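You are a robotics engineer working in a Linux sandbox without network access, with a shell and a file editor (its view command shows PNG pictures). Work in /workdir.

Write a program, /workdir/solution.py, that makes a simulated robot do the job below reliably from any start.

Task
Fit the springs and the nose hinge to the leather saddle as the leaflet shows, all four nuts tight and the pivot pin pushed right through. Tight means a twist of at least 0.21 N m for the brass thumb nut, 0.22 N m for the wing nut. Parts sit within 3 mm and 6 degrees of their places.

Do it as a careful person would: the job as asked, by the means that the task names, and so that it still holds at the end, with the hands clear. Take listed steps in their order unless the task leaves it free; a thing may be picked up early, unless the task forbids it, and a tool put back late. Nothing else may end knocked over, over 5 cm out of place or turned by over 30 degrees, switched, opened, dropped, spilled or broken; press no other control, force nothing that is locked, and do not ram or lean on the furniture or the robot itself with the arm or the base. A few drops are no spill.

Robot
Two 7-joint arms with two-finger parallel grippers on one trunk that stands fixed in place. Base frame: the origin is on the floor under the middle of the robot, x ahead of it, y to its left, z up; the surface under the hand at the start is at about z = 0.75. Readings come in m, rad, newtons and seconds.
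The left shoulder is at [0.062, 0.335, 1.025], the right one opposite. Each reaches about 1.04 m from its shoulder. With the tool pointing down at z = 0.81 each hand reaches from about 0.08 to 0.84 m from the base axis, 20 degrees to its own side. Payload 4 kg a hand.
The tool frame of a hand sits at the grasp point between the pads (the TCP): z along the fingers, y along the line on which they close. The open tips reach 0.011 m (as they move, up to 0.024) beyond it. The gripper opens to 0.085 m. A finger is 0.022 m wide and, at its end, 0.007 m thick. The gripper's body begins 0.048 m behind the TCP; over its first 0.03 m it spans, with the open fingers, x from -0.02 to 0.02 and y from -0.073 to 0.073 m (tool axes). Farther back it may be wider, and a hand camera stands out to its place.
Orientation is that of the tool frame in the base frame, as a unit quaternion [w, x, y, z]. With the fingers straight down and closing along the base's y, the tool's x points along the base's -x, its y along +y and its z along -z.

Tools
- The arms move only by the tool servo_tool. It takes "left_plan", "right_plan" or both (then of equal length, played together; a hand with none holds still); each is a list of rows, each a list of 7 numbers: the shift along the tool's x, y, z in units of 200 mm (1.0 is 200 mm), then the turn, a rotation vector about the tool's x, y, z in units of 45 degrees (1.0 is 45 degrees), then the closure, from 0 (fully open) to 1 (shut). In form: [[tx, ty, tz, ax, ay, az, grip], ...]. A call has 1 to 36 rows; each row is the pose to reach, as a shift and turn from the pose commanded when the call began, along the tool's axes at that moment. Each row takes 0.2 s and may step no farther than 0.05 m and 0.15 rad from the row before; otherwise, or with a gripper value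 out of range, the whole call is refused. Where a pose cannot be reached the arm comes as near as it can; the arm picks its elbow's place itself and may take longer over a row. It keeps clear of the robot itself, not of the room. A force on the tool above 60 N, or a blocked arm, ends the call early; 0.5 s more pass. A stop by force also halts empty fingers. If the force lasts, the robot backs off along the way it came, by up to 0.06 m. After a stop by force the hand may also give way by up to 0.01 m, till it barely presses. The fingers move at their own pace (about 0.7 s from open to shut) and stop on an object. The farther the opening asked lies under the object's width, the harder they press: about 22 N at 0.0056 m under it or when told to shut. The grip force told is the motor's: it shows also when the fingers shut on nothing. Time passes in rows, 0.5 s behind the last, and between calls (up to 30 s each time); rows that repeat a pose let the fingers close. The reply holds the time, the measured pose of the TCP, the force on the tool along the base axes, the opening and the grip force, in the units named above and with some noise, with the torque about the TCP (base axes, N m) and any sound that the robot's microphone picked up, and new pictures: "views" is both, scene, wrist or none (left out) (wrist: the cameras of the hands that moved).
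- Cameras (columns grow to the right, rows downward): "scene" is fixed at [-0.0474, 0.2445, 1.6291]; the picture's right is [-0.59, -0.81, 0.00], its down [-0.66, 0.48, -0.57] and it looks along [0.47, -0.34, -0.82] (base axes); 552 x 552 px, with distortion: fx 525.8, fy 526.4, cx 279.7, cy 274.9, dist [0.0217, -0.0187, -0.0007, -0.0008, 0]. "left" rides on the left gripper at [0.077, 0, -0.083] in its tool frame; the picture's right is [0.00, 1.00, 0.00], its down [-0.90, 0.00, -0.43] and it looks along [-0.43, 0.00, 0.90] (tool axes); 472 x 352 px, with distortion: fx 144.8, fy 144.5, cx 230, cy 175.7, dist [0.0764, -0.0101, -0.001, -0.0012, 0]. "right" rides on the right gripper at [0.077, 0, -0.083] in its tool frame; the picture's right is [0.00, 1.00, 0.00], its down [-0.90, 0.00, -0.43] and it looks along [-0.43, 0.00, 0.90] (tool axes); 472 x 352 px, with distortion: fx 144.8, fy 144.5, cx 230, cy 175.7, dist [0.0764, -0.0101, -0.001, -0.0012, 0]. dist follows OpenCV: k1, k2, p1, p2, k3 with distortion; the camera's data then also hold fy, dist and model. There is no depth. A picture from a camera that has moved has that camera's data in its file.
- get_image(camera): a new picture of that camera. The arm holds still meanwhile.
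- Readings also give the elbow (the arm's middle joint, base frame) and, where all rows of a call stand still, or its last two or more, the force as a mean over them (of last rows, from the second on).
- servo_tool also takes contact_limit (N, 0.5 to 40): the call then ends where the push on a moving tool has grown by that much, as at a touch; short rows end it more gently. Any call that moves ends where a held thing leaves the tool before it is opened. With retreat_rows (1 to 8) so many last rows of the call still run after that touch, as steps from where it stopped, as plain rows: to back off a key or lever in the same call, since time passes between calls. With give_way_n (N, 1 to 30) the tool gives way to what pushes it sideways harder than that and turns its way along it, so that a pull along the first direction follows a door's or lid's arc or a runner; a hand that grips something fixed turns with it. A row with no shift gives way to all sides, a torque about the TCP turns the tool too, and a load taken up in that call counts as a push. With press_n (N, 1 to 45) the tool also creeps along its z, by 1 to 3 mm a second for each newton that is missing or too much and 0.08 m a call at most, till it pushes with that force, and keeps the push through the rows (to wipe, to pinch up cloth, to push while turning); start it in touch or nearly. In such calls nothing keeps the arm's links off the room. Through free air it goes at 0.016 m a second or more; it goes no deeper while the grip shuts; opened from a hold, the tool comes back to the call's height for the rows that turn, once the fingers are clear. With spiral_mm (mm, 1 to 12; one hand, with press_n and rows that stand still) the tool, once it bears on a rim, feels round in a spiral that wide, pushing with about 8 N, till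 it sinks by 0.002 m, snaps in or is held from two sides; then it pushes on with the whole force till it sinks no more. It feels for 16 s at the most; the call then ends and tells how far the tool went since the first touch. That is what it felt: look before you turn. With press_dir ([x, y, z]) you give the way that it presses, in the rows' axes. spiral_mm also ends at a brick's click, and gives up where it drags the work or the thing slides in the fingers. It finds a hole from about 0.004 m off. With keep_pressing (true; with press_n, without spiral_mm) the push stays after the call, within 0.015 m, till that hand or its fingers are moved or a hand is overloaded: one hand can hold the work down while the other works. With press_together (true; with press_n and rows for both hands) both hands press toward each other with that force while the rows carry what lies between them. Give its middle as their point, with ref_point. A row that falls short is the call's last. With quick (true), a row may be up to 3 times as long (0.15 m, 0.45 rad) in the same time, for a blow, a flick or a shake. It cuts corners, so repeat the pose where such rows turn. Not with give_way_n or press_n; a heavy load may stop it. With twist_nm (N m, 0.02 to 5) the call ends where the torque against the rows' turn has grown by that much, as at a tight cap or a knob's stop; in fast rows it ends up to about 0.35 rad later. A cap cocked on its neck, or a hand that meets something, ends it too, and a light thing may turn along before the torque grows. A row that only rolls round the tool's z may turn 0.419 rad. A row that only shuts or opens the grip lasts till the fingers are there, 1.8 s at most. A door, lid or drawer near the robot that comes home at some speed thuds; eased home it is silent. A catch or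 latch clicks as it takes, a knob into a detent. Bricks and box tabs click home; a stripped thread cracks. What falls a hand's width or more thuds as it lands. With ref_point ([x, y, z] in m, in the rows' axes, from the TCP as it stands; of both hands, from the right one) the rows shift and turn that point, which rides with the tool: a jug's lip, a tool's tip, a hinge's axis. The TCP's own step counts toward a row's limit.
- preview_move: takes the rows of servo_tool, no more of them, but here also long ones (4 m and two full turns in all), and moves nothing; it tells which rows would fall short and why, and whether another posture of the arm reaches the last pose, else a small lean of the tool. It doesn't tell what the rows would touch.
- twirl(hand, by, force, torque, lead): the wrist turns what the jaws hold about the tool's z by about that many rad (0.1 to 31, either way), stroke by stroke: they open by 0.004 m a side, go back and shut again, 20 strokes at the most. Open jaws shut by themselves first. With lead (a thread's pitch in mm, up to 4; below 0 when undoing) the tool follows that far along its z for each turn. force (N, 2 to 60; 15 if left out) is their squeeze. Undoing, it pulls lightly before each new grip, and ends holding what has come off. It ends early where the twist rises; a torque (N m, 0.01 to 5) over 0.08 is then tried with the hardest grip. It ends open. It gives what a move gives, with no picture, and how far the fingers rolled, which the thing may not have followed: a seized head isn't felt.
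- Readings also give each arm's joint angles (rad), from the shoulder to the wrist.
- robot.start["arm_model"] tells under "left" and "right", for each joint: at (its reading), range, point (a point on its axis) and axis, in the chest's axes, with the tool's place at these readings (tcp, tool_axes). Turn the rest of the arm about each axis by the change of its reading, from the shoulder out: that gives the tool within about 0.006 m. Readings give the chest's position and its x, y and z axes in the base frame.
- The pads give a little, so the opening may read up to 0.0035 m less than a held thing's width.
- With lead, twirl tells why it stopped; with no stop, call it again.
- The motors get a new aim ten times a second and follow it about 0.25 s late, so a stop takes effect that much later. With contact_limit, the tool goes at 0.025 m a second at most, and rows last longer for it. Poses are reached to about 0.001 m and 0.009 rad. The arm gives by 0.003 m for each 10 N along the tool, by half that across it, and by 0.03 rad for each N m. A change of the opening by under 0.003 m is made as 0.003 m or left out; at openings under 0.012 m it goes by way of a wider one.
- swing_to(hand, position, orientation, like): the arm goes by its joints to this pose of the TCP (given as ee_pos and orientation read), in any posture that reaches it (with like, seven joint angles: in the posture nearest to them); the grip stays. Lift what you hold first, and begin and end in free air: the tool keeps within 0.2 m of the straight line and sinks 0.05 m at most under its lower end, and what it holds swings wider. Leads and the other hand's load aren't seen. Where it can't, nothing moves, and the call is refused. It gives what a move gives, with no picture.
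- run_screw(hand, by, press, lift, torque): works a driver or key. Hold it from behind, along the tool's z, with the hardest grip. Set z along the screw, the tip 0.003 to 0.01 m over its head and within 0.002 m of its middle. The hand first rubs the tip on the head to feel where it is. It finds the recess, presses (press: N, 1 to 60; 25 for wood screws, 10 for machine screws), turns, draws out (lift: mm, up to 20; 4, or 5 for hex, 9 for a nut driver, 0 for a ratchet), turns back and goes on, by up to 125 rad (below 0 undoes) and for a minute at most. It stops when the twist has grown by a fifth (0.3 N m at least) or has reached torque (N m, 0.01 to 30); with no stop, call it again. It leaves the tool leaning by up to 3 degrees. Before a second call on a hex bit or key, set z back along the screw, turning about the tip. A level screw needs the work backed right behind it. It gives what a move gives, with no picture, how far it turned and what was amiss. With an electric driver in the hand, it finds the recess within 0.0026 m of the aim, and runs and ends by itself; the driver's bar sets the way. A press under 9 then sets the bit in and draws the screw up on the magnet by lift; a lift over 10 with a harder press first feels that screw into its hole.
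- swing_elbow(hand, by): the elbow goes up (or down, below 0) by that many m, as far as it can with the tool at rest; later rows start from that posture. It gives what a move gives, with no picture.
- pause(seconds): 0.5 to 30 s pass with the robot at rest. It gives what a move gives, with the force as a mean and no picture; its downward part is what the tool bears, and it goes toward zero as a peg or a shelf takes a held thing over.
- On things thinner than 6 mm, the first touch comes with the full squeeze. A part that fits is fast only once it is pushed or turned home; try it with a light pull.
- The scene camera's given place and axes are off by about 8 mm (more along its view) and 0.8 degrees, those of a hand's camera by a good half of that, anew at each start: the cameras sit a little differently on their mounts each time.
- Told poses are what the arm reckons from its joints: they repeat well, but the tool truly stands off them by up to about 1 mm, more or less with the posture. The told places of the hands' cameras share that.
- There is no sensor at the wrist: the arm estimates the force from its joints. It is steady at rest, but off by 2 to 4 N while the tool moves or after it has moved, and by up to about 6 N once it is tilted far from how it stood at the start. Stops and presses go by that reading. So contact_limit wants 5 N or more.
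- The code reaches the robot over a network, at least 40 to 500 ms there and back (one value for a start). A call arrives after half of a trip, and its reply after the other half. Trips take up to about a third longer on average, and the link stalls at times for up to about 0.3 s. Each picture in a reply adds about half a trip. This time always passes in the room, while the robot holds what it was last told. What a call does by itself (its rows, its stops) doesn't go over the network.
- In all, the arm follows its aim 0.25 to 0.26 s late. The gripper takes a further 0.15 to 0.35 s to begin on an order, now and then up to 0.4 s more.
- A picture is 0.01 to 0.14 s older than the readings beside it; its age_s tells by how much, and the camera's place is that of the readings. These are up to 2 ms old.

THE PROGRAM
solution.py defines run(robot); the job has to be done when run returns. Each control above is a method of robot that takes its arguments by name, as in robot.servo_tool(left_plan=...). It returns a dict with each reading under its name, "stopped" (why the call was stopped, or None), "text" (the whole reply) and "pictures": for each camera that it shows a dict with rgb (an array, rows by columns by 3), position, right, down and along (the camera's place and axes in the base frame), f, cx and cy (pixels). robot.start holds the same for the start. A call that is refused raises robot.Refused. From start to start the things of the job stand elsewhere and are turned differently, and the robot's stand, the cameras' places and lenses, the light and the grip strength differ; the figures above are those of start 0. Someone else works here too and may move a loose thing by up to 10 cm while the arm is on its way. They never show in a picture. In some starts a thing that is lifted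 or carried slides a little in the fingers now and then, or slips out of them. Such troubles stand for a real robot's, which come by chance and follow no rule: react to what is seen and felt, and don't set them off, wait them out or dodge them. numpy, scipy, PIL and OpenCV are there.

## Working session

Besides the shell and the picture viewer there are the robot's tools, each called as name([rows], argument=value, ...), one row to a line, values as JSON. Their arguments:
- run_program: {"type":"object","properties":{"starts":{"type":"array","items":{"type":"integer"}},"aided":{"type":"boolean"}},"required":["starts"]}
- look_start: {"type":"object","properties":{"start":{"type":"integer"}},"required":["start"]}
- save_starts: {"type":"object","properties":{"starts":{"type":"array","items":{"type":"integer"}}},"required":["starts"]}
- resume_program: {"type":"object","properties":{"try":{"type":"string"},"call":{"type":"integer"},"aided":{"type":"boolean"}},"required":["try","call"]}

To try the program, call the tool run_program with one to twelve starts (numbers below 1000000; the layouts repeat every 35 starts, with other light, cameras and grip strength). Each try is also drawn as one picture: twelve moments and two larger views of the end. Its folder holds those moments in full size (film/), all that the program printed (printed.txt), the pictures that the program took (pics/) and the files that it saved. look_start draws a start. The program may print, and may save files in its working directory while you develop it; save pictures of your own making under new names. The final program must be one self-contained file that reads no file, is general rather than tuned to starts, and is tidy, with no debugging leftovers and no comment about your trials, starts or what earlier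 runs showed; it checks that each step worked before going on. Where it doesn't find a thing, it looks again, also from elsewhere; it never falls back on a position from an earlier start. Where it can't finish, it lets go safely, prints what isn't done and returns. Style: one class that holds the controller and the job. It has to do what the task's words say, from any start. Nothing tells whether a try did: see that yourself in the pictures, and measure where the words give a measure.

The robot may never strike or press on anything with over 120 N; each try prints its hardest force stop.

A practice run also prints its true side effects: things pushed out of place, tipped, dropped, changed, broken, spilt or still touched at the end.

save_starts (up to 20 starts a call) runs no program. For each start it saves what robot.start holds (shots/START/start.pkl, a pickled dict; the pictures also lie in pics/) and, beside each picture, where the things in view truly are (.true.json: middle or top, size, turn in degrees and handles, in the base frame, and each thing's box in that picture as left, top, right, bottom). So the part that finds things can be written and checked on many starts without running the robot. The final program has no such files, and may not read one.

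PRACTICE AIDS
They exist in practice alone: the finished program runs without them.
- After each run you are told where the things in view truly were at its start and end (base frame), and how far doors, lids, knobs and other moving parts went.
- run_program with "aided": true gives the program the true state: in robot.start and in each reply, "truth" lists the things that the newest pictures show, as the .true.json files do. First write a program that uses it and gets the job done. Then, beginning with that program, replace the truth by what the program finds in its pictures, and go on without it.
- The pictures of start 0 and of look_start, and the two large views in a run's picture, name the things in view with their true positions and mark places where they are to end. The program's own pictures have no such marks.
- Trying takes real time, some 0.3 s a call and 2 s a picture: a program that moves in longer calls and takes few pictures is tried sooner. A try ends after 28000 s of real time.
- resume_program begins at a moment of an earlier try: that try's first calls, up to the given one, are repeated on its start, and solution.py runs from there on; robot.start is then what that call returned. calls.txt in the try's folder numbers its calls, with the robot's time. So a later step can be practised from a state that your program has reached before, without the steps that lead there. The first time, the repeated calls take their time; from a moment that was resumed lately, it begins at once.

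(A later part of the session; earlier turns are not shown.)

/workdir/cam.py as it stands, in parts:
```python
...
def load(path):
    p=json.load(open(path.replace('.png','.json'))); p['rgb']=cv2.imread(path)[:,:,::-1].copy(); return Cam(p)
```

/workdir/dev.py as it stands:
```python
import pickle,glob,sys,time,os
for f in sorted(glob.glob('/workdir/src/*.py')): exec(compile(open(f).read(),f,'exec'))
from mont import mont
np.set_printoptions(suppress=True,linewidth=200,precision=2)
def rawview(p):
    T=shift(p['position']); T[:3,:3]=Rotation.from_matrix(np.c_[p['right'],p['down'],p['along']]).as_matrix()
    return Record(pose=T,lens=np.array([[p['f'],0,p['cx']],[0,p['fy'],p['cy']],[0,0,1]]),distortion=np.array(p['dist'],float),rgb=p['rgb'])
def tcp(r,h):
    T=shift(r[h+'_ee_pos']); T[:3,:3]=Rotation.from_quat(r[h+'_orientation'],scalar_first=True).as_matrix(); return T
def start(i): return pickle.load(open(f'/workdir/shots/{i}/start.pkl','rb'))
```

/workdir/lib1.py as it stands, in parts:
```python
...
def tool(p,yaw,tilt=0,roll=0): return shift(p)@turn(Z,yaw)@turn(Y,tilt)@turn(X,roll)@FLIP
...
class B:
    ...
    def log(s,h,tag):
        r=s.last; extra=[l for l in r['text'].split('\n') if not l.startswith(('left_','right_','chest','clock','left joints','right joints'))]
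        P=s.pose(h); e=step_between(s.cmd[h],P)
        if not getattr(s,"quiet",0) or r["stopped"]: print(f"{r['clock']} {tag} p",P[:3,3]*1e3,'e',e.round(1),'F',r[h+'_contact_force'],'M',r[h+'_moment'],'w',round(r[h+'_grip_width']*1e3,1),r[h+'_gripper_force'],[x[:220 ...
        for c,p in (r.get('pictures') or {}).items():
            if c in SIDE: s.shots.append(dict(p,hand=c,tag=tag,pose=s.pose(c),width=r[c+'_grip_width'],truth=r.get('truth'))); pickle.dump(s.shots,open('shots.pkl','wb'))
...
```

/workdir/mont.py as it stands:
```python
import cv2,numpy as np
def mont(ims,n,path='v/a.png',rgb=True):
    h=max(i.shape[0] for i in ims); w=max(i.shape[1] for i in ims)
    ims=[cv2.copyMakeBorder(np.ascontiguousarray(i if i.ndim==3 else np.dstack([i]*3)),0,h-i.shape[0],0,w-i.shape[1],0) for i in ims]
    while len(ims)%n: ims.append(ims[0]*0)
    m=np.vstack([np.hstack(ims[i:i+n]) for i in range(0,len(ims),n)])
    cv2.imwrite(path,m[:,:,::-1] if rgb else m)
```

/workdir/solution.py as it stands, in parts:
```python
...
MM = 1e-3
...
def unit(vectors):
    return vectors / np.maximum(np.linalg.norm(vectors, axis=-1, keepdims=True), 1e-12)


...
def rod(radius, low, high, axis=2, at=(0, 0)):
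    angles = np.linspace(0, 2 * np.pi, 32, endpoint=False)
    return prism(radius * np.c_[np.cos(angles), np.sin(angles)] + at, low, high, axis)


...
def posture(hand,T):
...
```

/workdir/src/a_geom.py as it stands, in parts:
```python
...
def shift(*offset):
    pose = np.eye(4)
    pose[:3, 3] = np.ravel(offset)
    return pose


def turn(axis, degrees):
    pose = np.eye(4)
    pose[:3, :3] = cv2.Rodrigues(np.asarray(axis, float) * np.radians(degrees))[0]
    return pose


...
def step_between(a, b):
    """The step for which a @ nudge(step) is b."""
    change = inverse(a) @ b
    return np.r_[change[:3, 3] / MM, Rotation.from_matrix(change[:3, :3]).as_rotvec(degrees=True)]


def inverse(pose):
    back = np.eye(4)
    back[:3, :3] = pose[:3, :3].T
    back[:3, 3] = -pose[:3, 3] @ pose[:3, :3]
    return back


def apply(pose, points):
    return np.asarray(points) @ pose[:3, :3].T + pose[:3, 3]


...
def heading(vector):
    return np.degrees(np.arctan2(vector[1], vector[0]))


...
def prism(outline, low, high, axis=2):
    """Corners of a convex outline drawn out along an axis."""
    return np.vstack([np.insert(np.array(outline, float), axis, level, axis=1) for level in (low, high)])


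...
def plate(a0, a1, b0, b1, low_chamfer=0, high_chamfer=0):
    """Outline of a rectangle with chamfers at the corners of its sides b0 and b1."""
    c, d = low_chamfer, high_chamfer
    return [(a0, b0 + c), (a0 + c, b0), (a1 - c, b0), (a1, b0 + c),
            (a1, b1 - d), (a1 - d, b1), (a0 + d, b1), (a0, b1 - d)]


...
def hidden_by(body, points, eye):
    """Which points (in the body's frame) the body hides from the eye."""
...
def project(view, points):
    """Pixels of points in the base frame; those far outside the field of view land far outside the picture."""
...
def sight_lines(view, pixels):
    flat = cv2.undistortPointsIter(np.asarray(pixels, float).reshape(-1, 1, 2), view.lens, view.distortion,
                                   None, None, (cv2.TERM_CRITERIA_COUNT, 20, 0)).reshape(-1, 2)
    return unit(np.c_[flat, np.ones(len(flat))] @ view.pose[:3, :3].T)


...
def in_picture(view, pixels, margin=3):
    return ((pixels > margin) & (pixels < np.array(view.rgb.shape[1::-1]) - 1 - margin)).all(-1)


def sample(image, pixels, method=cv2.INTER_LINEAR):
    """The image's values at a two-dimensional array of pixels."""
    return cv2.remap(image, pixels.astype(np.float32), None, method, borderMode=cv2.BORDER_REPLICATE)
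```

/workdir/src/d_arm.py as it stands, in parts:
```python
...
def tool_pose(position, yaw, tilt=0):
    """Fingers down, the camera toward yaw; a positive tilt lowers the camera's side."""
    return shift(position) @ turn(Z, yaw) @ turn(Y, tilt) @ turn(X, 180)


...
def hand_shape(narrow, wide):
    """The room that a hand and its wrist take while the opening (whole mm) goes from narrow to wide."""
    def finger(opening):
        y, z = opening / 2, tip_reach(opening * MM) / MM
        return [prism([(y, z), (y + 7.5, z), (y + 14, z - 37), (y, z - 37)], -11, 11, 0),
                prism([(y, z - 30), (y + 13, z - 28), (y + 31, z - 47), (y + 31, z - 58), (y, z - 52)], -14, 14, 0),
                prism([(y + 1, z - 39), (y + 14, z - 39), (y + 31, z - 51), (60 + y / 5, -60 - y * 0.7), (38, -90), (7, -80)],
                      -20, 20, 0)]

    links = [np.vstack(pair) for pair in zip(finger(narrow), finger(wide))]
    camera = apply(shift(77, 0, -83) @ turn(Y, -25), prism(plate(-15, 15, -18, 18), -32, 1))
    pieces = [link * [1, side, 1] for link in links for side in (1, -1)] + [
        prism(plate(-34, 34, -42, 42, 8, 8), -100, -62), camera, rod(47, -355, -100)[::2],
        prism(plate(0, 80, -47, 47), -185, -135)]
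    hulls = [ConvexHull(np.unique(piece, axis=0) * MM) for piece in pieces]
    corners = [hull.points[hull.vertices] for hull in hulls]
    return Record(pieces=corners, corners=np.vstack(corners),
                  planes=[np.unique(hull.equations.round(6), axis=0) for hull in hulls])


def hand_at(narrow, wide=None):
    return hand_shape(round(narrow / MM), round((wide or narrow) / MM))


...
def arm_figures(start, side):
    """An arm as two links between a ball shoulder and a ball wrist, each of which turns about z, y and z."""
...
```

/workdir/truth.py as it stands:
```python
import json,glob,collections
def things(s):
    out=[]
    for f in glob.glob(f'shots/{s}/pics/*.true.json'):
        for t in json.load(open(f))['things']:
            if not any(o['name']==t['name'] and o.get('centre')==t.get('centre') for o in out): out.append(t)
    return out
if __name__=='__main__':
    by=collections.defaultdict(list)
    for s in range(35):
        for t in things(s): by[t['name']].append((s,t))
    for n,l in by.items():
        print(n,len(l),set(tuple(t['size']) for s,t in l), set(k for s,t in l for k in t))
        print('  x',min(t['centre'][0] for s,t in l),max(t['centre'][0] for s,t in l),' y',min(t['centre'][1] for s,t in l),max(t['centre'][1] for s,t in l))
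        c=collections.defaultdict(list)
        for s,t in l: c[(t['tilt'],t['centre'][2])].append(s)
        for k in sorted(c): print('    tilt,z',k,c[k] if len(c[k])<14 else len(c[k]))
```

```bash
cd /workdir && cat shapefit.py riv.py ortho.py last.sh show.sh; ls runs; ls v | head -50
```

```text
import pickle,sys
exec(open('src/a_geom.py').read())
from mont import mont
np.set_printoptions(suppress=True,linewidth=200,precision=2)
import ortho
def V(i):
    c=ortho.fix(i); T=np.eye(4); T[:3,:3]=Rotation.from_matrix(c.R.T).as_matrix(); T[:3,3]=c.p
    return Record(pose=T,lens=c.K,distortion=c.d,rgb=c.rgb,smooth=cv2.GaussianBlur(c.rgb.astype(np.float32),(0,0),0.5))
def edges(view,px,n,reach):
    s=np.arange(-reach-0.5,reach+0.51,0.25)
    t=n[:,::-1]*[1,-1]
    prof=sum(sample(view.smooth,px[:,None]+n[:,None]*s[:,None]+a*t[:,None],cv2.INTER_CUBIC) for a in(-.6,0,.6))/3
    g=np.linalg.norm(prof[:,4:]-prof[:,:-4],axis=2); s=s[2:-2]
    peak=(g[:,1:-1]>=g[:,:-2])&(g[:,1:-1]>g[:,2:])
    sc=np.sqrt(g[:,1:-1])*peak*np.exp(-.5*(s[1:-1]/(0.6*reach))**2)
    k=sc.argmax(1); r=np.arange(len(k)); a,b,c=g[r,k],g[r,k+1],g[r,k+2]
    off=s[k+1]+0.125*(a-c)/np.minimum(a-2*b+c,-1e-6)*peak[r,k]
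    return off,np.clip((b-4)/20,0,1)*peak[r,k]
def fitshape(make,p0,free,T,views,posew,reaches=(3,2.5,2,1.5,1.5,1.25,1.25,1.25),viewsig=0.4):
    names=list(free); p=dict(p0); dv=np.zeros((len(views),3)); x=np.zeros(6)
    for reach in reaches:
        body=make(**p); tree=cKDTree(np.c_[body.points,body.near*.01+body.far*.01])
        dP=[]
        for nme in names:
            b2=make(**{**p,nme:p[nme]+0.02}); j=cKDTree(np.c_[b2.points,b2.near*.01+b2.far*.01]).query(tree.data)[1]
            d=(b2.points[j]-body.points); tt=unit(body.runs); d-=tt*(d*tt).sum(1,keepdims=True); d/=0.02; d[np.linalg.norm(d,axis=1)>3e-3]=0; dP.append(d)
        dP=np.array(dP).reshape(len(names),len(body.points),3); obs=[]
        for v,d in zip(views,dv):
            Tv=shift(d*MM)@T@nudge(x); idx,_=visible_edges(body,apply(inverse(Tv),v.pose[:3,3]))
            px=project(v,apply(Tv,body.points[idx])); t=project(v,apply(Tv,body.points[idx]+body.runs[idx]*.1))-px
            ok=in_picture(v,px)&(px[:,1]<235); idx,px,t=idx[ok],px[ok],t[ok]
            if not len(idx): obs.append(None); continue
            n=unit(t)[:,::-1]*[1,-1]; off,w=edges(v,px,n,reach); obs.append((idx,px+n*off[:,None],n,w*np.minimum(1,np.linalg.norm(t,axis=1)*5)))
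        def res(y):
            P=body.points+np.tensordot(y[6:6+len(names)],dP,1); D=y[6+len(names):].reshape(-1,3); r=[]
            for v,d,o in zip(views,D,obs):
                if o: r.append(((project(v,apply(shift(d*MM)@T@nudge(y[:6]),P[o[0]]))-o[1])*o[2]).sum(1)*o[3]/(0.2*reach))
            r=np.concatenate(r); r=np.sign(r)*np.sqrt(np.log1p(r*r))
            return np.r_[r,y[:6]/posew,(y[6:6+len(names)]+[p[k]-p0[k] for k in names])/1.0,3*D.ravel()/viewsig]
        y=least_squares(res,np.r_[x,np.zeros(len(names)),dv.ravel()],max_nfev=8).x
        x=y[:6]; dv=y[6+len(names):].reshape(-1,3)
        for k,d in zip(names,y[6:]): p[k]+=d
    T2=T@nudge(x); print({k:round(float(p[k]),2) for k in names},'pos',T2[:3,3]*1e3,'step',x)
    return make(**p),T2,dv
def draw(v,body,T,size=330):
    idx,_=visible_edges(body,apply(inverse(T),v.pose[:3,3])); px=project(v,apply(T,body.points[idx])); px=px[in_picture(v,px,0)]
    if not len(px): return np.zeros((size,size,3),np.uint8)
    c=(px.min(0)+px.max(0))/2; k=size/(np.ptp(px,axis=0).max()+14); M=np.array([[k,0,size/2-k*c[0]],[0,k,size/2-k*c[1]]])
    im=cv2.warpAffine(v.rgb,M,(size,size),flags=cv2.INTER_CUBIC); im=(255*(im/255.)**.8).astype(np.uint8)
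    for q in px*k+M[:,2]: cv2.circle(im,tuple(np.round(q*8).astype(int)),8,(0,120,255),-1,cv2.LINE_AA,3)
    return im
def hinge(x0=-70,x1=72.5,w=18,t=4,r=4.6,h1=55,e0=-66,e1=-42,eh=28,ei=14.5,eo=19,hz=16,hx=-54,hr=4.6,r0=-66.6,r1=-41.2,r2=-38,rh=7):
    return solid([prism(plate(x0,x1,-w,w,4,4),0,t),prism(plate(e0,e1,0,eh,0,3),ei,eo,1),prism(plate(e0,e1,0,eh,0,3),-eo,-ei,1),prism(plate(x0,r0,-14,14),1,rh),prism(plate(r1,r2,-14,14),1,rh)],
      [((0,0,t),Z,r),((h1,0,t),Z,r)]+[((hx,s*y,hz),s*d*Y,hr) for s in(1,-1) for y,d in((eo,1),(ei,-1))])
def bar(l=94,w=14,t=4,h=76,r=4.8,lt=3,lw=14,lh=32,hz=20,hr=4.6):
    return solid([prism(plate(-l,l,-w,w,4,4),0,t),prism(plate(-lw,lw,1,lh,0,3),-lt,lt,0)],[((s*h,0,t),Z,r) for s in(1,-1)]+[((s*lt,0,hz),s*X,hr) for s in(1,-1)])
def block(l=13.5,w=12,h=24,c=3,t=4.5,tw=12,th=54,tc=4,z1=12,z2=43,r=4.6,r2=4.5):
    return solid([prism(plate(-w,w,0,h,c,c),-l,l,0),prism(plate(-tw,tw,h-3,th,0,tc),-t,t,0)],[((s*l,0,z1),s*X,r) for s in(1,-1)]+[((s*t,0,z2),s*X,r2) for s in(1,-1)])
def pin(r=4,l=50,R=8,L=18): return solid([rod(r,-l,1,0),rod(R,0,L,0)])
def wing(r=8,h=12,t=1.5,a=20,z0=1.5,x1=11,z1=2,z2=13,z3=19,x4=17.5,z4=23,x5=13,z5=22,z6=11):
    o=np.array([(6,z0),(x1,z1),(a,z2),(a,z3),(x4,z4),(x5,z5),(6,z6)])
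    return solid([rod(r,0,h),prism(o,-t,t,1),prism(o*[-1,1],-t,t,1)],[((0,0,h),Z,4),((0,0,0),-Z,4)])
def ring(R,h,r): return solid([rod(R,0,h)],[((0,0,h),Z,r)])
def hat(R,h,r,b,bh): return solid([rod(R,bh,h),rod(b,0,bh+1)],[((0,0,h),Z,r)])
def studs(y=76,R=21,z0=46,z1=48,b=11.5,z2=54,r=4,top=152,n1=-78,n2=-133,ny1=0,ny2=0,nt=80):
    return solid([q for s in(1,-1) for q in(rod(R,z0,z1,2,(0,s*y)),rod(b,z0,z2,2,(0,s*y)),rod(r,z0,top,2,(0,s*y)))]+[rod(r,z0,nt,2,(n1,ny1)),rod(r,z0,nt,2,(n2,ny2))])
import inspect
def dflt(f): return {k:v.default for k,v in inspect.signature(f).parameters.items()}
if __name__=='__main__':
    ims=[]; flat=np.array([5,5,.02,.02,.02,5])
    def go(f,T,ids,w=flat,p=None,fixed=(),show=2,**kw):
        p=p or dflt(f); vs=[V(i) for i in ids]; print(f.__name__,end=' '); b,T,dv=fitshape(f,p,[k for k in p if k not in fixed],T,vs,w,**kw)
        for v,d in list(zip(vs,dv))[:show]: ims.append(draw(v,b,shift(d*MM)@T))
        return T
    Ts=go(studs,shift(.555,-.171,.75)@turn(Z,-.2),(3,9,0,1,2,4,5,6,7,8,26,27,28,29),viewsig=0.05,reaches=(5,4,3,3,2,2,1.5,1.25,1.25))
    R=ortho.X[ortho.X[:,2]<.8]; R=apply(inverse(Ts),R)*1e3; print(R[np.argsort(np.arctan2(R[:,1],R[:,0]+40))].round(1).tolist()); pickle.dump(Ts,open('Ts.pkl','wb'))
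    go(hinge,shift(.4905,-.4772,.768)@turn(Z,4),(15,14,16,17,12,20,13))
    T=go(bar,shift(.473,-.56,.783)@turn(Z,-11)@turn(Y,5)@shift(0,0,-.016),(20,19,18,21,15),np.full(6,5.),reaches=(6,5,4,3,3,2,1.5,1.25,1.25))
    go(block,shift(.622,-.35,.76)@turn(Z,-1),(14,22,23,24,25))
    go(pin,shift(.623,-.413,.78)@turn(Z,-86)@shift(.016,0,0),(22,24,23,25),np.array([5,5,5,.02,.02,5]),show=1)
    T=go(wing,shift(.433,-.376,.766)@turn(Z,-86)@turn(X,105)@shift(0,0,-.009),(13,12,10,11),np.full(6,5.)); print(T)
    go(ring,shift(.511,.128,.76),(33,34,35,41,36,37),p=dict(R=8,h=11,r=4.6),show=1)
    go(ring,shift(.44,.12,.767),(32,33,31,41,36),p=dict(R=13,h=6,r=4.6),show=1)
    go(hat,shift(.507,.197,.76),(33,34,35,41,36,37),p=dict(R=13,h=15,r=4,b=9,bh=4),show=1)
    go(hat,shift(.299,.14,.75),(32,30,31,33),p=dict(R=20,h=14,r=4.6,b=11.5,bh=7),show=1)
    mont(ims,5)
from shapefit import *
from scipy.cluster.hierarchy import fclusterdata
Ts=pickle.load(open('Ts.pkl','rb')); P=[]; ims=[]
for i in list(range(10))+[26,27,28,29]:
    v=V(i); k=2
    gx,gy=np.meshgrid(np.arange(-235,90,1/k),np.arange(-145,145,1/k)); W=apply(Ts,np.dstack([gx,gy,gx*0+46.35])*MM); px=project(v,W)
    im=sample(v.rgb,px,cv2.INTER_CUBIC).astype(np.float32); ok=in_picture(v,px)&(px[...,1]<192); ims.append(np.where(ok[...,None],im,np.nan))
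    y=im[...,1]*1.3-im[...,2]; r=cv2.GaussianBlur(y,(0,0),1.3*k)-cv2.GaussianBlur(y,(0,0),2.2*k)
    m=(r==cv2.dilate(r,np.ones((15,15))))&(r>12)&ok&(im[...,0]>im[...,1])
    P+=list(zip(gx[m],gy[m]))
P=np.array(P); lab=fclusterdata(P,1.5,'distance'); R=np.array([np.r_[P[lab==l].mean(0),(lab==l).sum(),P[lab==l].std(0)] for l in set(lab) if (lab==l).sum()>=3])
print(R[np.argsort(np.arctan2(R[:,1],R[:,0]+40))].round(1).tolist())
im=np.nan_to_num(np.nanmedian(ims,0)).astype(np.uint8); mont([im],1)
import pickle
from cam import *
from mont import *
from scipy.spatial.transform import Rotation as Rot
S=pickle.load(open('runs/005_start0/shots.pkl','rb'))
cal,X,dd=pickle.load(open('ba0.pkl','rb'))
def fix(i):
    s=S[i]; d=dd.get(i,np.zeros(6)); c=Cam(s); e=cal[s['hand']]; c.p=c.p+c.R.T@e[:3]*1e-3+d[:3]*1e-3; c.R=Rot.from_rotvec(np.radians(e[3:6]+d[3:])).as_matrix()@c.R; return c
def ortho(c,o,u,v,ur,vr,k=4,grid=10):
    U,V=np.meshgrid(np.arange(ur[0],ur[1],1/k),np.arange(vr[1],vr[0],-1/k))
    P=np.array(o)+(U[...,None]*np.array(u)+V[...,None]*np.array(v))*1e-3
    m=c.proj(P).reshape(U.shape+(2,)).astype(np.float32)
    im=cv2.remap(c.rgb,m,None,cv2.INTER_CUBIC); im=(255*(im/255.)**0.75).astype(np.uint8)
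    for a in range(-300,300,grid):
        for b in range(-300,300,grid):
            cv2.circle(im,(int((a-ur[0])*k),int((vr[1]-b)*k)),3 if a==0==b else 1,(0,0,255),-1)
    return im
def ax(yaw): a=np.radians(yaw); return np.array([np.cos(a),np.sin(a),0]),np.array([-np.sin(a),np.cos(a),0])
Z=np.array([0,0,1.])
if __name__=='__main__':
    ims=[]
    u,v=ax(4); o=np.array([0.493,-0.477,0.768])
    for i in (15,16): ims.append(ortho(fix(i),o+Z*0.005,u,v,(-85,85),(-35,35),5))
    for i in (12,15): ims.append(ortho(fix(i),o+v*0.019,u,Z,(-85,85),(-25,45),5))
    mont(ims,2,'v/a.png')
    ims=[]
    for i in (14,): ims.append(ortho(fix(i),o-u*0.0725,v,Z,(-35,35),(-20,50),6))
    for i in (16,): ims.append(ortho(fix(i),o-u*0.0465,v,Z,(-35,35),(-20,50),6))
    u,v=ax(-86); o=np.array([0.433,-0.376,0.76])
    for i in (13,11): ims.append(ortho(fix(i),o,u,Z,(-35,35),(-20,50),6))
    u,v=ax(-1); o=np.array([0.622,-0.35,0.76])
    ims.append(ortho(fix(22),o-u*0.012,v,Z,(-35,35),(-10,60),6)); ims.append(ortho(fix(14),o-u*0.005,v,Z,(-35,35),(-10,60),6)); ims.append(ortho(fix(25),o-v*0.012,u,Z,(-35,35),(-10,60),6)); ims.append(ortho(fix(23),o+Z*0.024,u,v,(-35,35),(-35,35),6))
    u,v=ax(-86); ims.append(ortho(fix(22),[0.623,-0.413,0.78],u,v,(-35,35),(-35,35),6))
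    u,v=ax(0)
    ims.append(ortho(fix(3),[0.556,-0.09,0.795],u,Z,(-35,35),(-20,50),6)); ims.append(ortho(fix(3),[0.556,-0.09,0.895],u,Z,(-35,35),(-40,30),6)); ims.append(ortho(fix(3),[0.417,-0.170,0.795],u,Z,(-35,35),(-20,50),6))
    mont(ims,4,'v/b.png')
#!/bin/bash
d=$(ls -d runs/* | tail -1); echo $d; grep -v '^$' $d/printed.txt | tr -s ' '
#!/bin/bash
./last.sh | sed -e 's/M \[[^]]*, \([^],]*\)\]/Mz \1/' -e 's/ e \[[^]]*\]//' -e 's/stopped in row [0-9]* ([a-z]* hand): //' | grep -v '^ q \[' | cut -c1-${2:-260}
python3 - <<P
import pickle,glob
S=pickle.load(open(sorted(glob.glob('runs/*/shots.pkl'))[-1],'rb'))
from mont import *
mont([cv2.resize(s['rgb'][110:260,145:315],None,fx=2,fy=2,interpolation=cv2.INTER_CUBIC) for s in S[-${1:-10}:]],5)
P
003_start0
004_start0
005_start0
006_start0
007_start0
008_start0
009_start0
010_start0
011_start0
012_start0
013_start0
014_start0
015_start0
016_start0
017_start0
018_start0
019_start0
020_start0
021_start0
022_start0
023_start0
024_start0
025_start0
a.png
b.png
m0.png
m1.png
m2.png
```

View /workdir/start0/pics/000_scene.png

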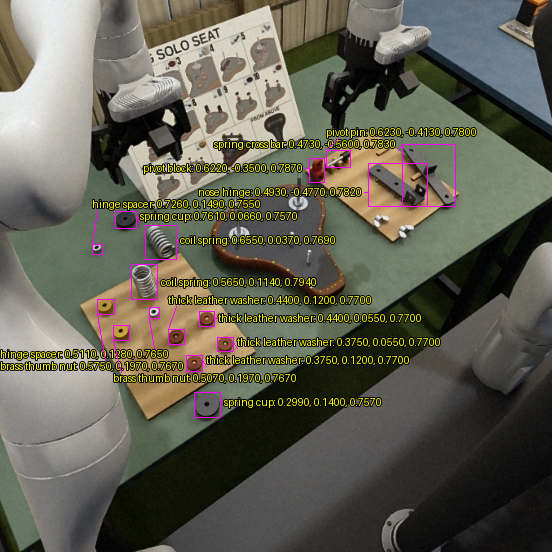

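```bash
cd /workdir && cat > t1.py <<'E'
from dev import *
ims=[]
for i in (0,3,7,12,19,25):
    s=start(i)
    for h in ('left','right'): ims.append(s['pictures'][h]['rgb'])
mont(ims,4)
E
python t1.py
```

```text
(no output)
```

View /workdir/v/a.png

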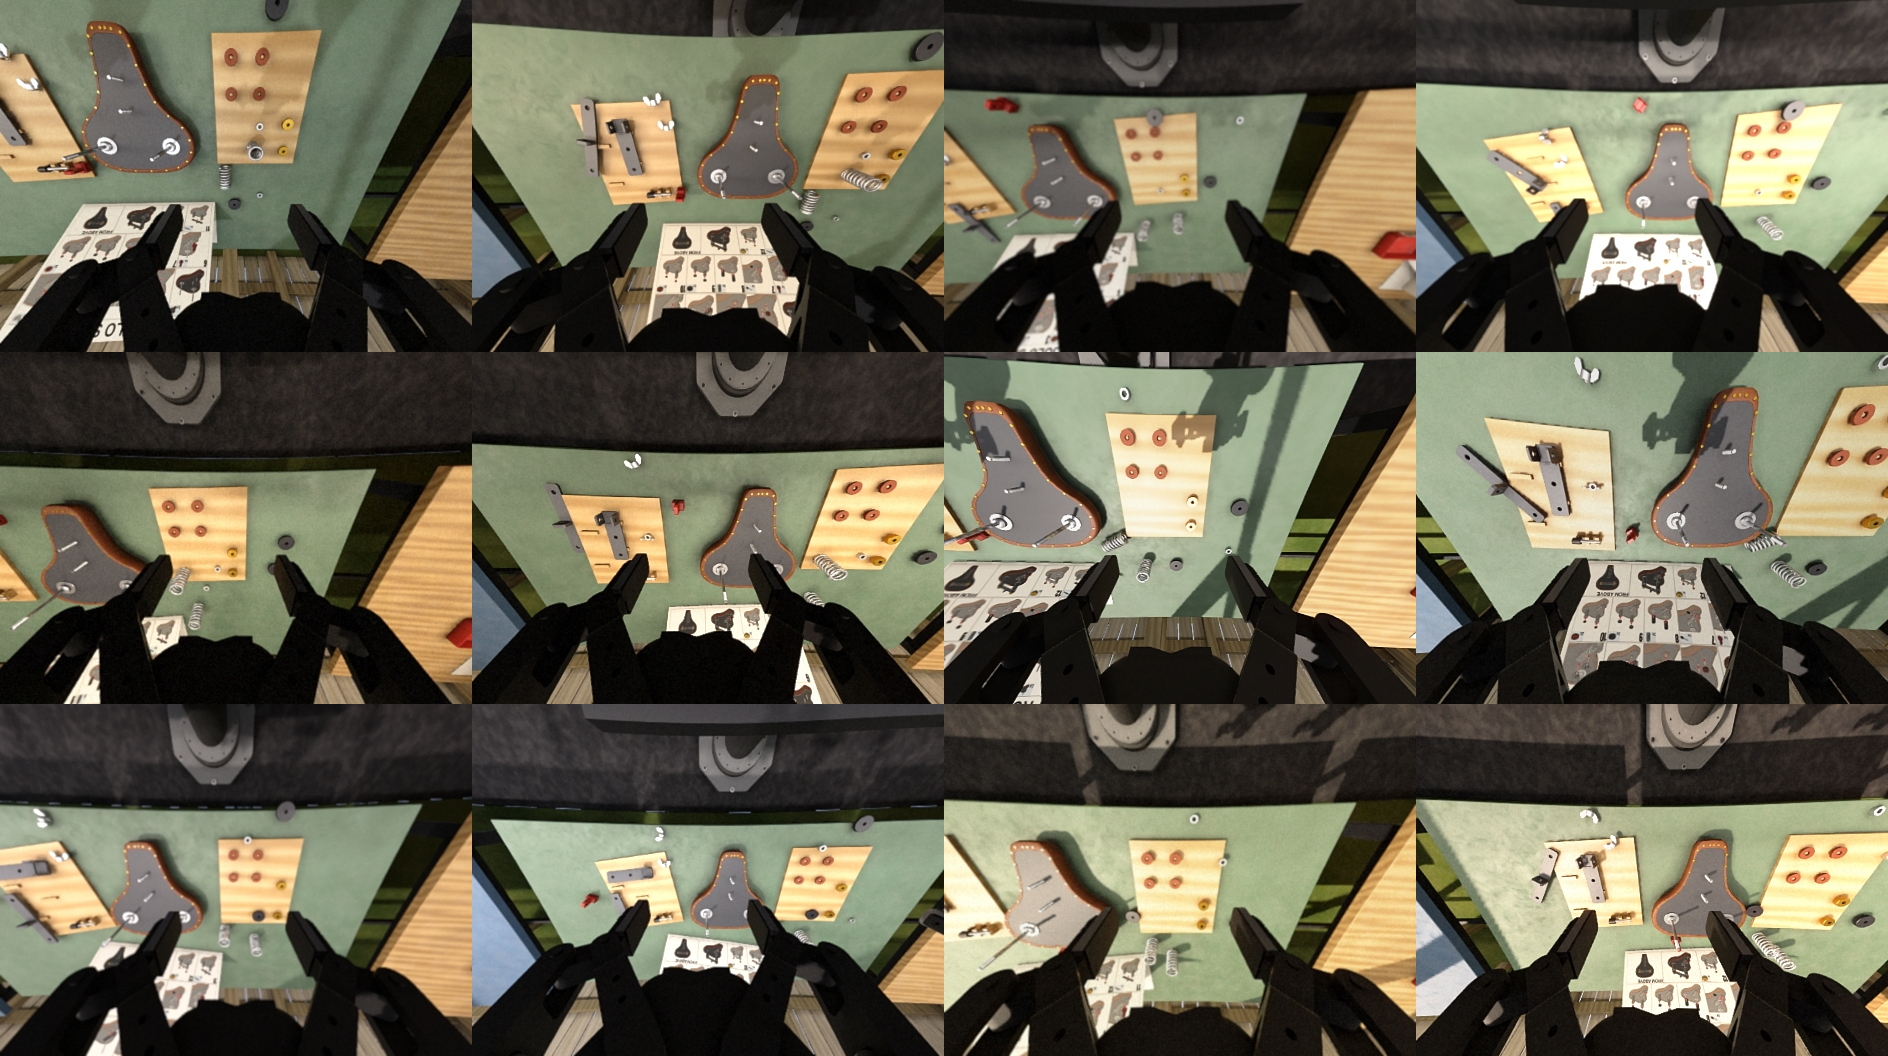

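```bash
cd /workdir && python - <<'E'
s=open('src/d_arm.py').read()
s=s.replace("""prism(plate(-34, 34, -42, 42, 8, 8), -100, -62), camera, rod(47, -355, -100)[::2],
        prism(plate(0, 80, -47, 47), -185, -135)]""","""prism(plate(-34, 34, -42, 42, 8, 8), -100, -60), camera, rod(47, -355, -100)[::2],
        prism(plate(0, 70, -47, 47), -185, -135), prism(plate(-56, 0, -16, 16), -130, -90)]""")
open('src/d_arm.py','w').write(s)
E
git init -q . 2>/dev/null; mv src/d_arm.py src/c_arm.py
cat > src/d_vision.py <<'E'
# ---------------------------------------------------------------- pictures

def told_view(picture):
    pose = shift(picture['position'])
    pose[:3, :3] = Rotation.from_matrix(np.c_[picture['right'], picture['down'], picture['along']]).as_matrix()
    lens = np.array([[picture['f'], 0, picture['cx']], [0, picture['fy'], picture['cy']], [0, 0, 1]])
    return Record(pose=pose, told=pose, lens=lens, distortion=np.array(picture['dist'], float), rgb=picture['rgb'],
                  smooth=cv2.GaussianBlur(np.float32(picture['rgb']), (0, 0), 0.5))


def clear_of_hand(view, tool, opening):
    """A mask of the pixels that show neither the fingers nor the palm."""
    size = view.rgb.shape[1::-1]
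    pixels = np.dstack(np.meshgrid(np.arange(1.5, size[0], 4), np.arange(1.5, size[1], 4)))
    eye = apply(inverse(tool), view.pose[:3, 3])
    hidden = hidden_by(Record(planes=hand_at(opening).planes[:7]), eye + sight_lines(view, pixels) @ tool[:3, :3], eye)
    covered = cv2.resize(np.float32(hidden).reshape(pixels.shape[:2]), size) > 0.05
    return 1 - cv2.dilate(np.uint8(covered), np.ones((3, 3)))


def is_shown(view, pixels):
    size = np.array(view.rgb.shape[1::-1])
    at = np.clip(np.round(pixels), 0, size - 1).astype(int)
    return in_picture(view, pixels) & (view.clear[at[..., 1], at[..., 0]] > 0)


def level_grid(x0, x1, y0, y1, z, cell):
    x, y = np.meshgrid(np.arange(x0, x1, cell), np.arange(y0, y1, cell))
    return np.dstack([x, y, np.full(x.shape, z)])


# ---------------------------------------------------------------- the saddle

def rough_saddle(views, table):
    """The saddle's pose from its brown rim round a grey plate, and how well that matches."""
    cell, half = 3 * MM, 80
    grid = level_grid(0.1, 1.1, -0.7, 0.7, table + PLATE_TOP, cell)
    ridges, counts = 0, 0
    for view in views:
        pixels = project(view, grid)
        colour = np.log(sample(view.smooth, pixels) + 8)
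        redness = colour[..., 0] - colour[..., 1]
        shown = is_shown(view, pixels)
        ridges += np.minimum(cv2.morphologyEx(redness, cv2.MORPH_TOPHAT, np.ones((13, 13))), 0.4) / 0.4 * shown
        counts += shown
    ridges = np.float32(ridges / np.maximum(counts, 1))
    matches = []
    for yaw in range(-45, 46, 2):
        outline = [np.int32((apply(turn(Z, yaw), RIVETS)[:, :2] / cell + half) * 8)]
        rim = cv2.polylines(np.zeros((2 * half + 1,) * 2, np.float32), outline, True, 1, 1, shift=3)
        inside = cv2.fillPoly(rim * 0, outline, 1, shift=3)
        band = cv2.erode(inside, np.ones((5, 5))) - cv2.erode(inside, np.ones((11, 11)))
        _, score, _, (column, row) = cv2.minMaxLoc(cv2.filter2D(ridges, -1, rim / rim.sum() - band / band.sum()))
        matches.append((shift(*grid[row, column, :2], table) @ turn(Z, yaw), score))
    return max(matches, key=lambda match: match[1])
E
cat > t1.py <<'E'
from dev import *
out={}
for i in range(35):
    s=start(i); vs=[]; t=time.time()
    for h in ('left','right'):
        v=told_view(s['pictures'][h]); v.clear=clear_of_hand(v,tcp(s,h),0.085); vs.append(v)
    T,sc=rough_saddle(vs,0.75); t=time.time()-t
    v=told_view(s['pictures']['scene']); v.clear=np.ones(v.rgb.shape[:2],np.uint8)
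    T2,sc2=rough_saddle([v],0.75); out[i]=T
    print(i,T[:2,3]*1e3,round(heading(T[:3,0])),round(sc,2),'scene',step_between(T,T2)[[0,1,5]].round(),round(sc2,2),round(t,2))
pickle.dump(out,open('rough.pkl','wb'))
E
python t1.py
```

```text
0 [ 553. -166.] 1 0.5 scene [ 0.  3. -2.] 0.72 0.3
1 [601. -19.] -1 0.34 scene [ 9. 24.  2.] 0.69 0.27
2 [547. -76.] -1 0.38 scene [-4. 30.  2.] 0.5 0.26
3 [ 595. -127.] -1 0.33 scene [30. 16.  0.] 0.53 0.26
4 [646.  29.] -1 0.4 scene [ -3. -18.   2.] 0.61 0.26
5 [598. -76.] -1 0.42 scene [15.  0.  2.] 0.3 0.26
6 [ 697. -115.] -1 0.4 scene [12.  3.  2.] 0.55 0.26
7 [697. -61.] 1 0.25 scene [-6. -3.  0.] 0.34 0.26
8 [ 658. -124.] 1 0.34 scene [15. 12. -2.] 0.48 0.26
9 [604. -16.] -1 0.44 scene [-18.  -0.   2.] 0.58 0.26
10 [ 649. -127.] 1 0.35 scene [-18.   0.  -2.] 0.43 0.26
11 [553. -67.] 1 0.49 scene [ 3.  9. -2.] 0.59 0.26
12 [550. -70.] 1 0.55 scene [18. -0.  0.] 0.21 0.25
13 [700. -22.] 1 0.37 scene [6. 6. 0.] 0.73 0.26
14 [ 595. -130.] -1 0.26 scene [15. 18.  2.] 0.52 0.26
15 [598. -73.] -1 0.45 scene [ 3. -9.  0.] 0.31 0.26
16 [ 559. -121.] -1 0.38 scene [ 18. -12.   0.] 0.31 0.26
17 [655.  29.] 1 0.49 scene [-39.  16.   0.] 0.48 0.25
18 [ 604. -172.] -1 0.43 scene [ 6. -3.  0.] 0.33 0.25
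19 [ 640. -130.] 1 0.24 scene [12. -9. -2.] 0.26 0.25
20 [ 655. -124.] -3 0.34 scene [3. 0. 4.] 0.4 0.25
21 [553. -25.] -1 0.48 scene [-3. -6.  2.] 0.72 0.25
22 [ 691. -175.] -1 0.26 scene [-0. 27.  2.] 0.53 0.26
23 [ 649. -124.] 1 0.44 scene [199.  69. -32.] 0.17 0.25
24 [550. -22.] 1 0.37 scene [-2. 33. -2.] 0.22 0.26
25 [703. -64.] 1 0.41 scene [ 44. -40.  -2.] 0.14 0.26
26 [ 700. -124.] -1 0.47 scene [ 5. 33.  2.] 0.52 0.25
27 [ 658. -121.] -1 0.45 scene [-9. 15.  2.] 0.52 0.26
28 [553. -22.] -1 0.58 scene [12.  3.  0.] 0.51 0.26
29 [ 604. -124.] 1 0.32 scene [18. 12.  0.] 0.55 0.26
30 [550.  23.] -1 0.49 scene [ 6. 12.  2.] 0.66 0.26
31 [604. -70.] -1 0.31 scene [18. -3.  2.] 0.63 0.27
32 [646. -16.] 3 0.29 scene [ 3.  3. -2.] 0.49 0.27
33 [553. -61.] 1 0.33 scene [21. 15.  0.] 0.33 0.26
34 [601.  32.] 1 0.54 scene [ 12. -24.   4.] 0.35 0.25
```

```bash
cd /workdir
cat > t1.py <<'E'
from dev import *
from truth import things
R=pickle.load(open('rough.pkl','rb'))
im=np.full((900,1300,3),255,np.uint8); cols={}
pal=[(255,0,0),(0,160,0),(0,0,255),(200,150,0),(200,0,200),(0,180,180),(0,0,0),(120,120,120),(120,60,0),(255,120,120),(120,120,255)]
def px(p): return (int(650-p[1]*1e3),int(420-p[0]*1e3))
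for i in range(35):
    for t in things(i):
        c=cols.setdefault(t['name'],pal[len(cols)%11]); p=apply(inverse(R[i]),t['centre']); cv2.circle(im,px(p),3,c,-1)
for r in RIVETS: cv2.circle(im,px(r),2,(0,0,0),1)
for k,(n,c) in enumerate(cols.items()): cv2.putText(im,n,(10,20+18*k),0,.5,c)
for a in range(-6,7): cv2.putText(im,str(a*100),px((-.45,a/10)),0,.4,(0,0,0)); cv2.putText(im,str(a*100),px((a/10,-.6)),0,.4,(0,0,0))
ims=[]
for i in (0,1,2,3,4,6,7,22):
    v=told_view(start(i)['pictures']['scene']); g=level_grid(-.5,.5,-.8,.8,0,.004); ims.append(sample(v.rgb,project(v,apply(R[i],g))).transpose(1,0,2)[::-1,::-1])
mont(ims,4,'v/b.png')
mont([im],1)
E
python t1.py
```

```text
(no output)
```

View /workdir/v/a.png

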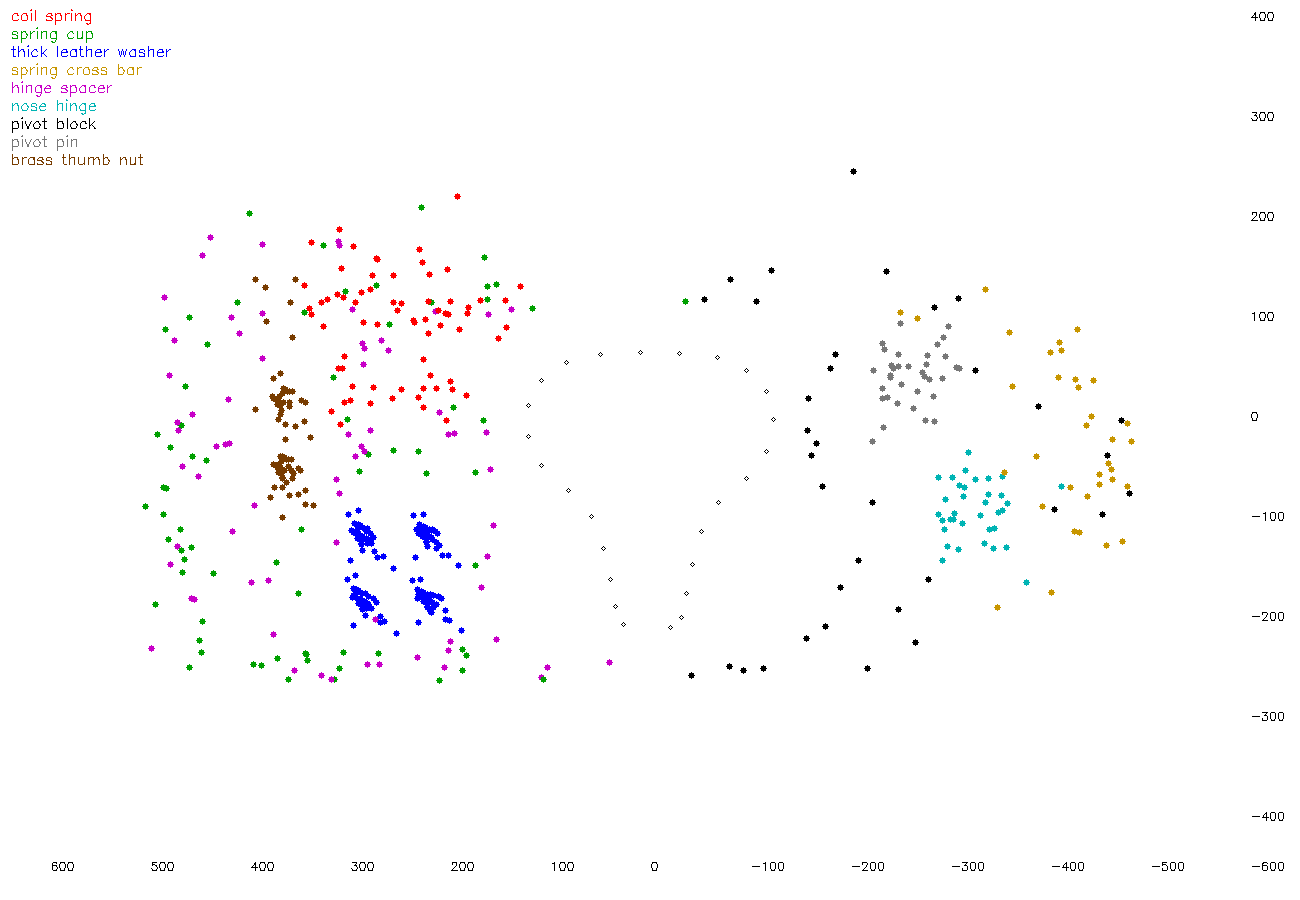

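View /workdir/v/b.png

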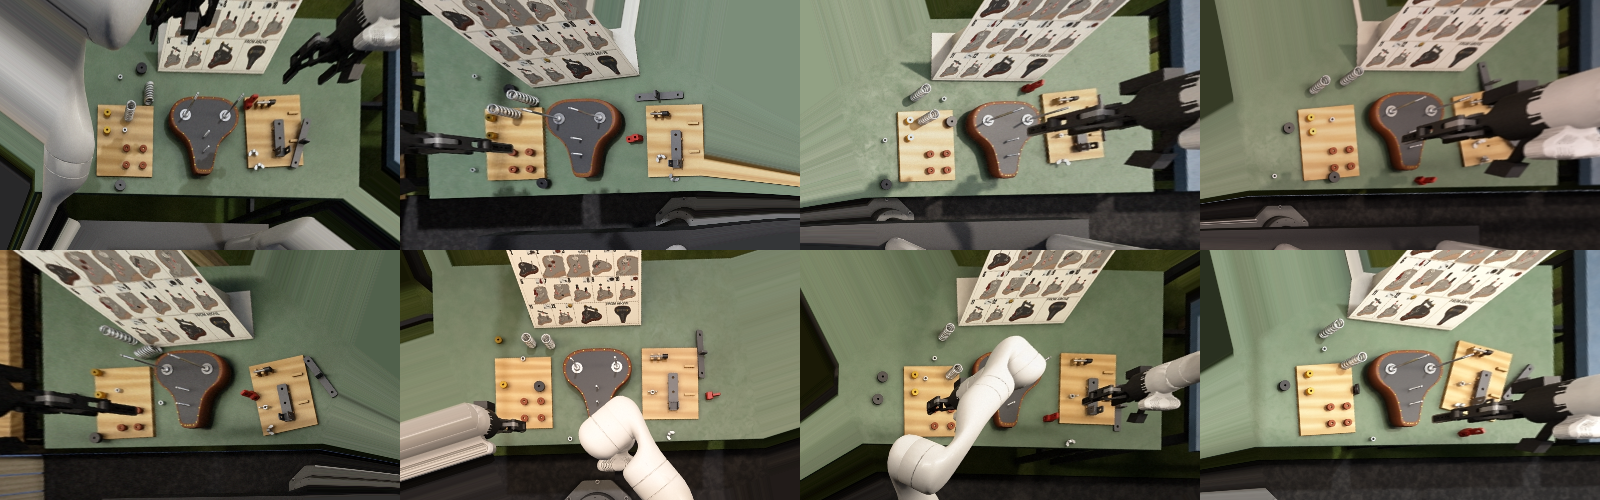

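```bash
cd /workdir
cat >> src/c_arm.py <<'E'
def leaning_out(arm, pose, degrees):
    """The pose turned about the TCP so that the wrist comes toward the shoulder."""
    axis = unit(np.cross(pose[:3, 3] - arm.shoulder, Z))
    return pose @ turn(axis @ pose[:3, :3], degrees)


def within_reach(arm, pose, roll_room=0):
    """The nearest pose of the same height and attitude on the way to or from the shoulder that the arm can take."""
    outward = unit((pose[:3, 3] - arm.hand * pose[:3, 2] - arm.shoulder) * [1, 1, 0])
    for distance in sorted(np.arange(-0.3, 0.21, 0.02), key=abs):
        if posture(arm, shift(outward * distance) @ pose, roll_room) is not None:
            return shift(outward * distance) @ pose
    return None


E
cat > survey0.py <<'E'
import pickle
SURVEY = [(-90, 20, -130), (-50, -10, -40), (-70, 50, 60), (-170, 210, 90), (30, 230, 90), (30, 430, 90), (-170, 430, 90)]
def run(robot):
    s=robot.start; vs=[]; shots=[]
    def tcp(r,h):
        T=shift(r[h+'_ee_pos']); T[:3,:3]=Rotation.from_quat(r[h+'_orientation'],scalar_first=True).as_matrix(); return T
    for h in SIDES:
        v=told_view(s['pictures'][h]); v.clear=clear_of_hand(v,tcp(s,h),0.085); vs.append(v); shots.append(dict(s['pictures'][h],hand=h,pose=tcp(s,h),width=.085,tag='start',truth=s.get('truth')))
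    S,_=rough_saddle(vs,.75); arms={h:arm_figures(s,h) for h in SIDES}
    def go(h,k):
        arm=arms[h]; x,y,yaw=SURVEY[k]; T=S@tool_pose([x*MM,y*MM*SIDES[h],.225],yaw*SIDES[h])@shift(-.077,0,0)
        for lean in (0,10,20):
            P=leaning_out(arm,T,lean)
            if posture(arm,P) is not None: break
        P=within_reach(arm,P)
        if P is None: print(h,k,'none'); return
        try: r=robot.swing_to(hand=h,position=P[:3,3].tolist(),orientation=Rotation.from_matrix(P[:3,:3]).as_quat(scalar_first=True).tolist(),like=np.radians(posture(arm,P)*arm.signs).tolist())
        except robot.Refused as e: print(h,k,e); return
        d=np.abs(np.degrees(r[h+'_joint angles'])*arm.signs-posture(arm,P)).max()
        if d>25 or r['stopped']: print(h,k,lean,(np.degrees(r[h+'_joint angles'])*arm.signs).round(),posture(arm,P).round(),r['stopped'])
        q=robot.get_image(camera=h); shots.append(dict(q['pictures'][h],hand=h,pose=tcp(r,h),width=.085,tag=k,truth=q.get('truth')))
    go('right',6)
    for k in range(7): go('left',k)
    for k in range(5,-1,-1): go('right',k)
    pickle.dump(shots,open('shots.pkl','wb'))
E
cat src/*.py survey0.py > solution.py
```

```text
(no output)
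```

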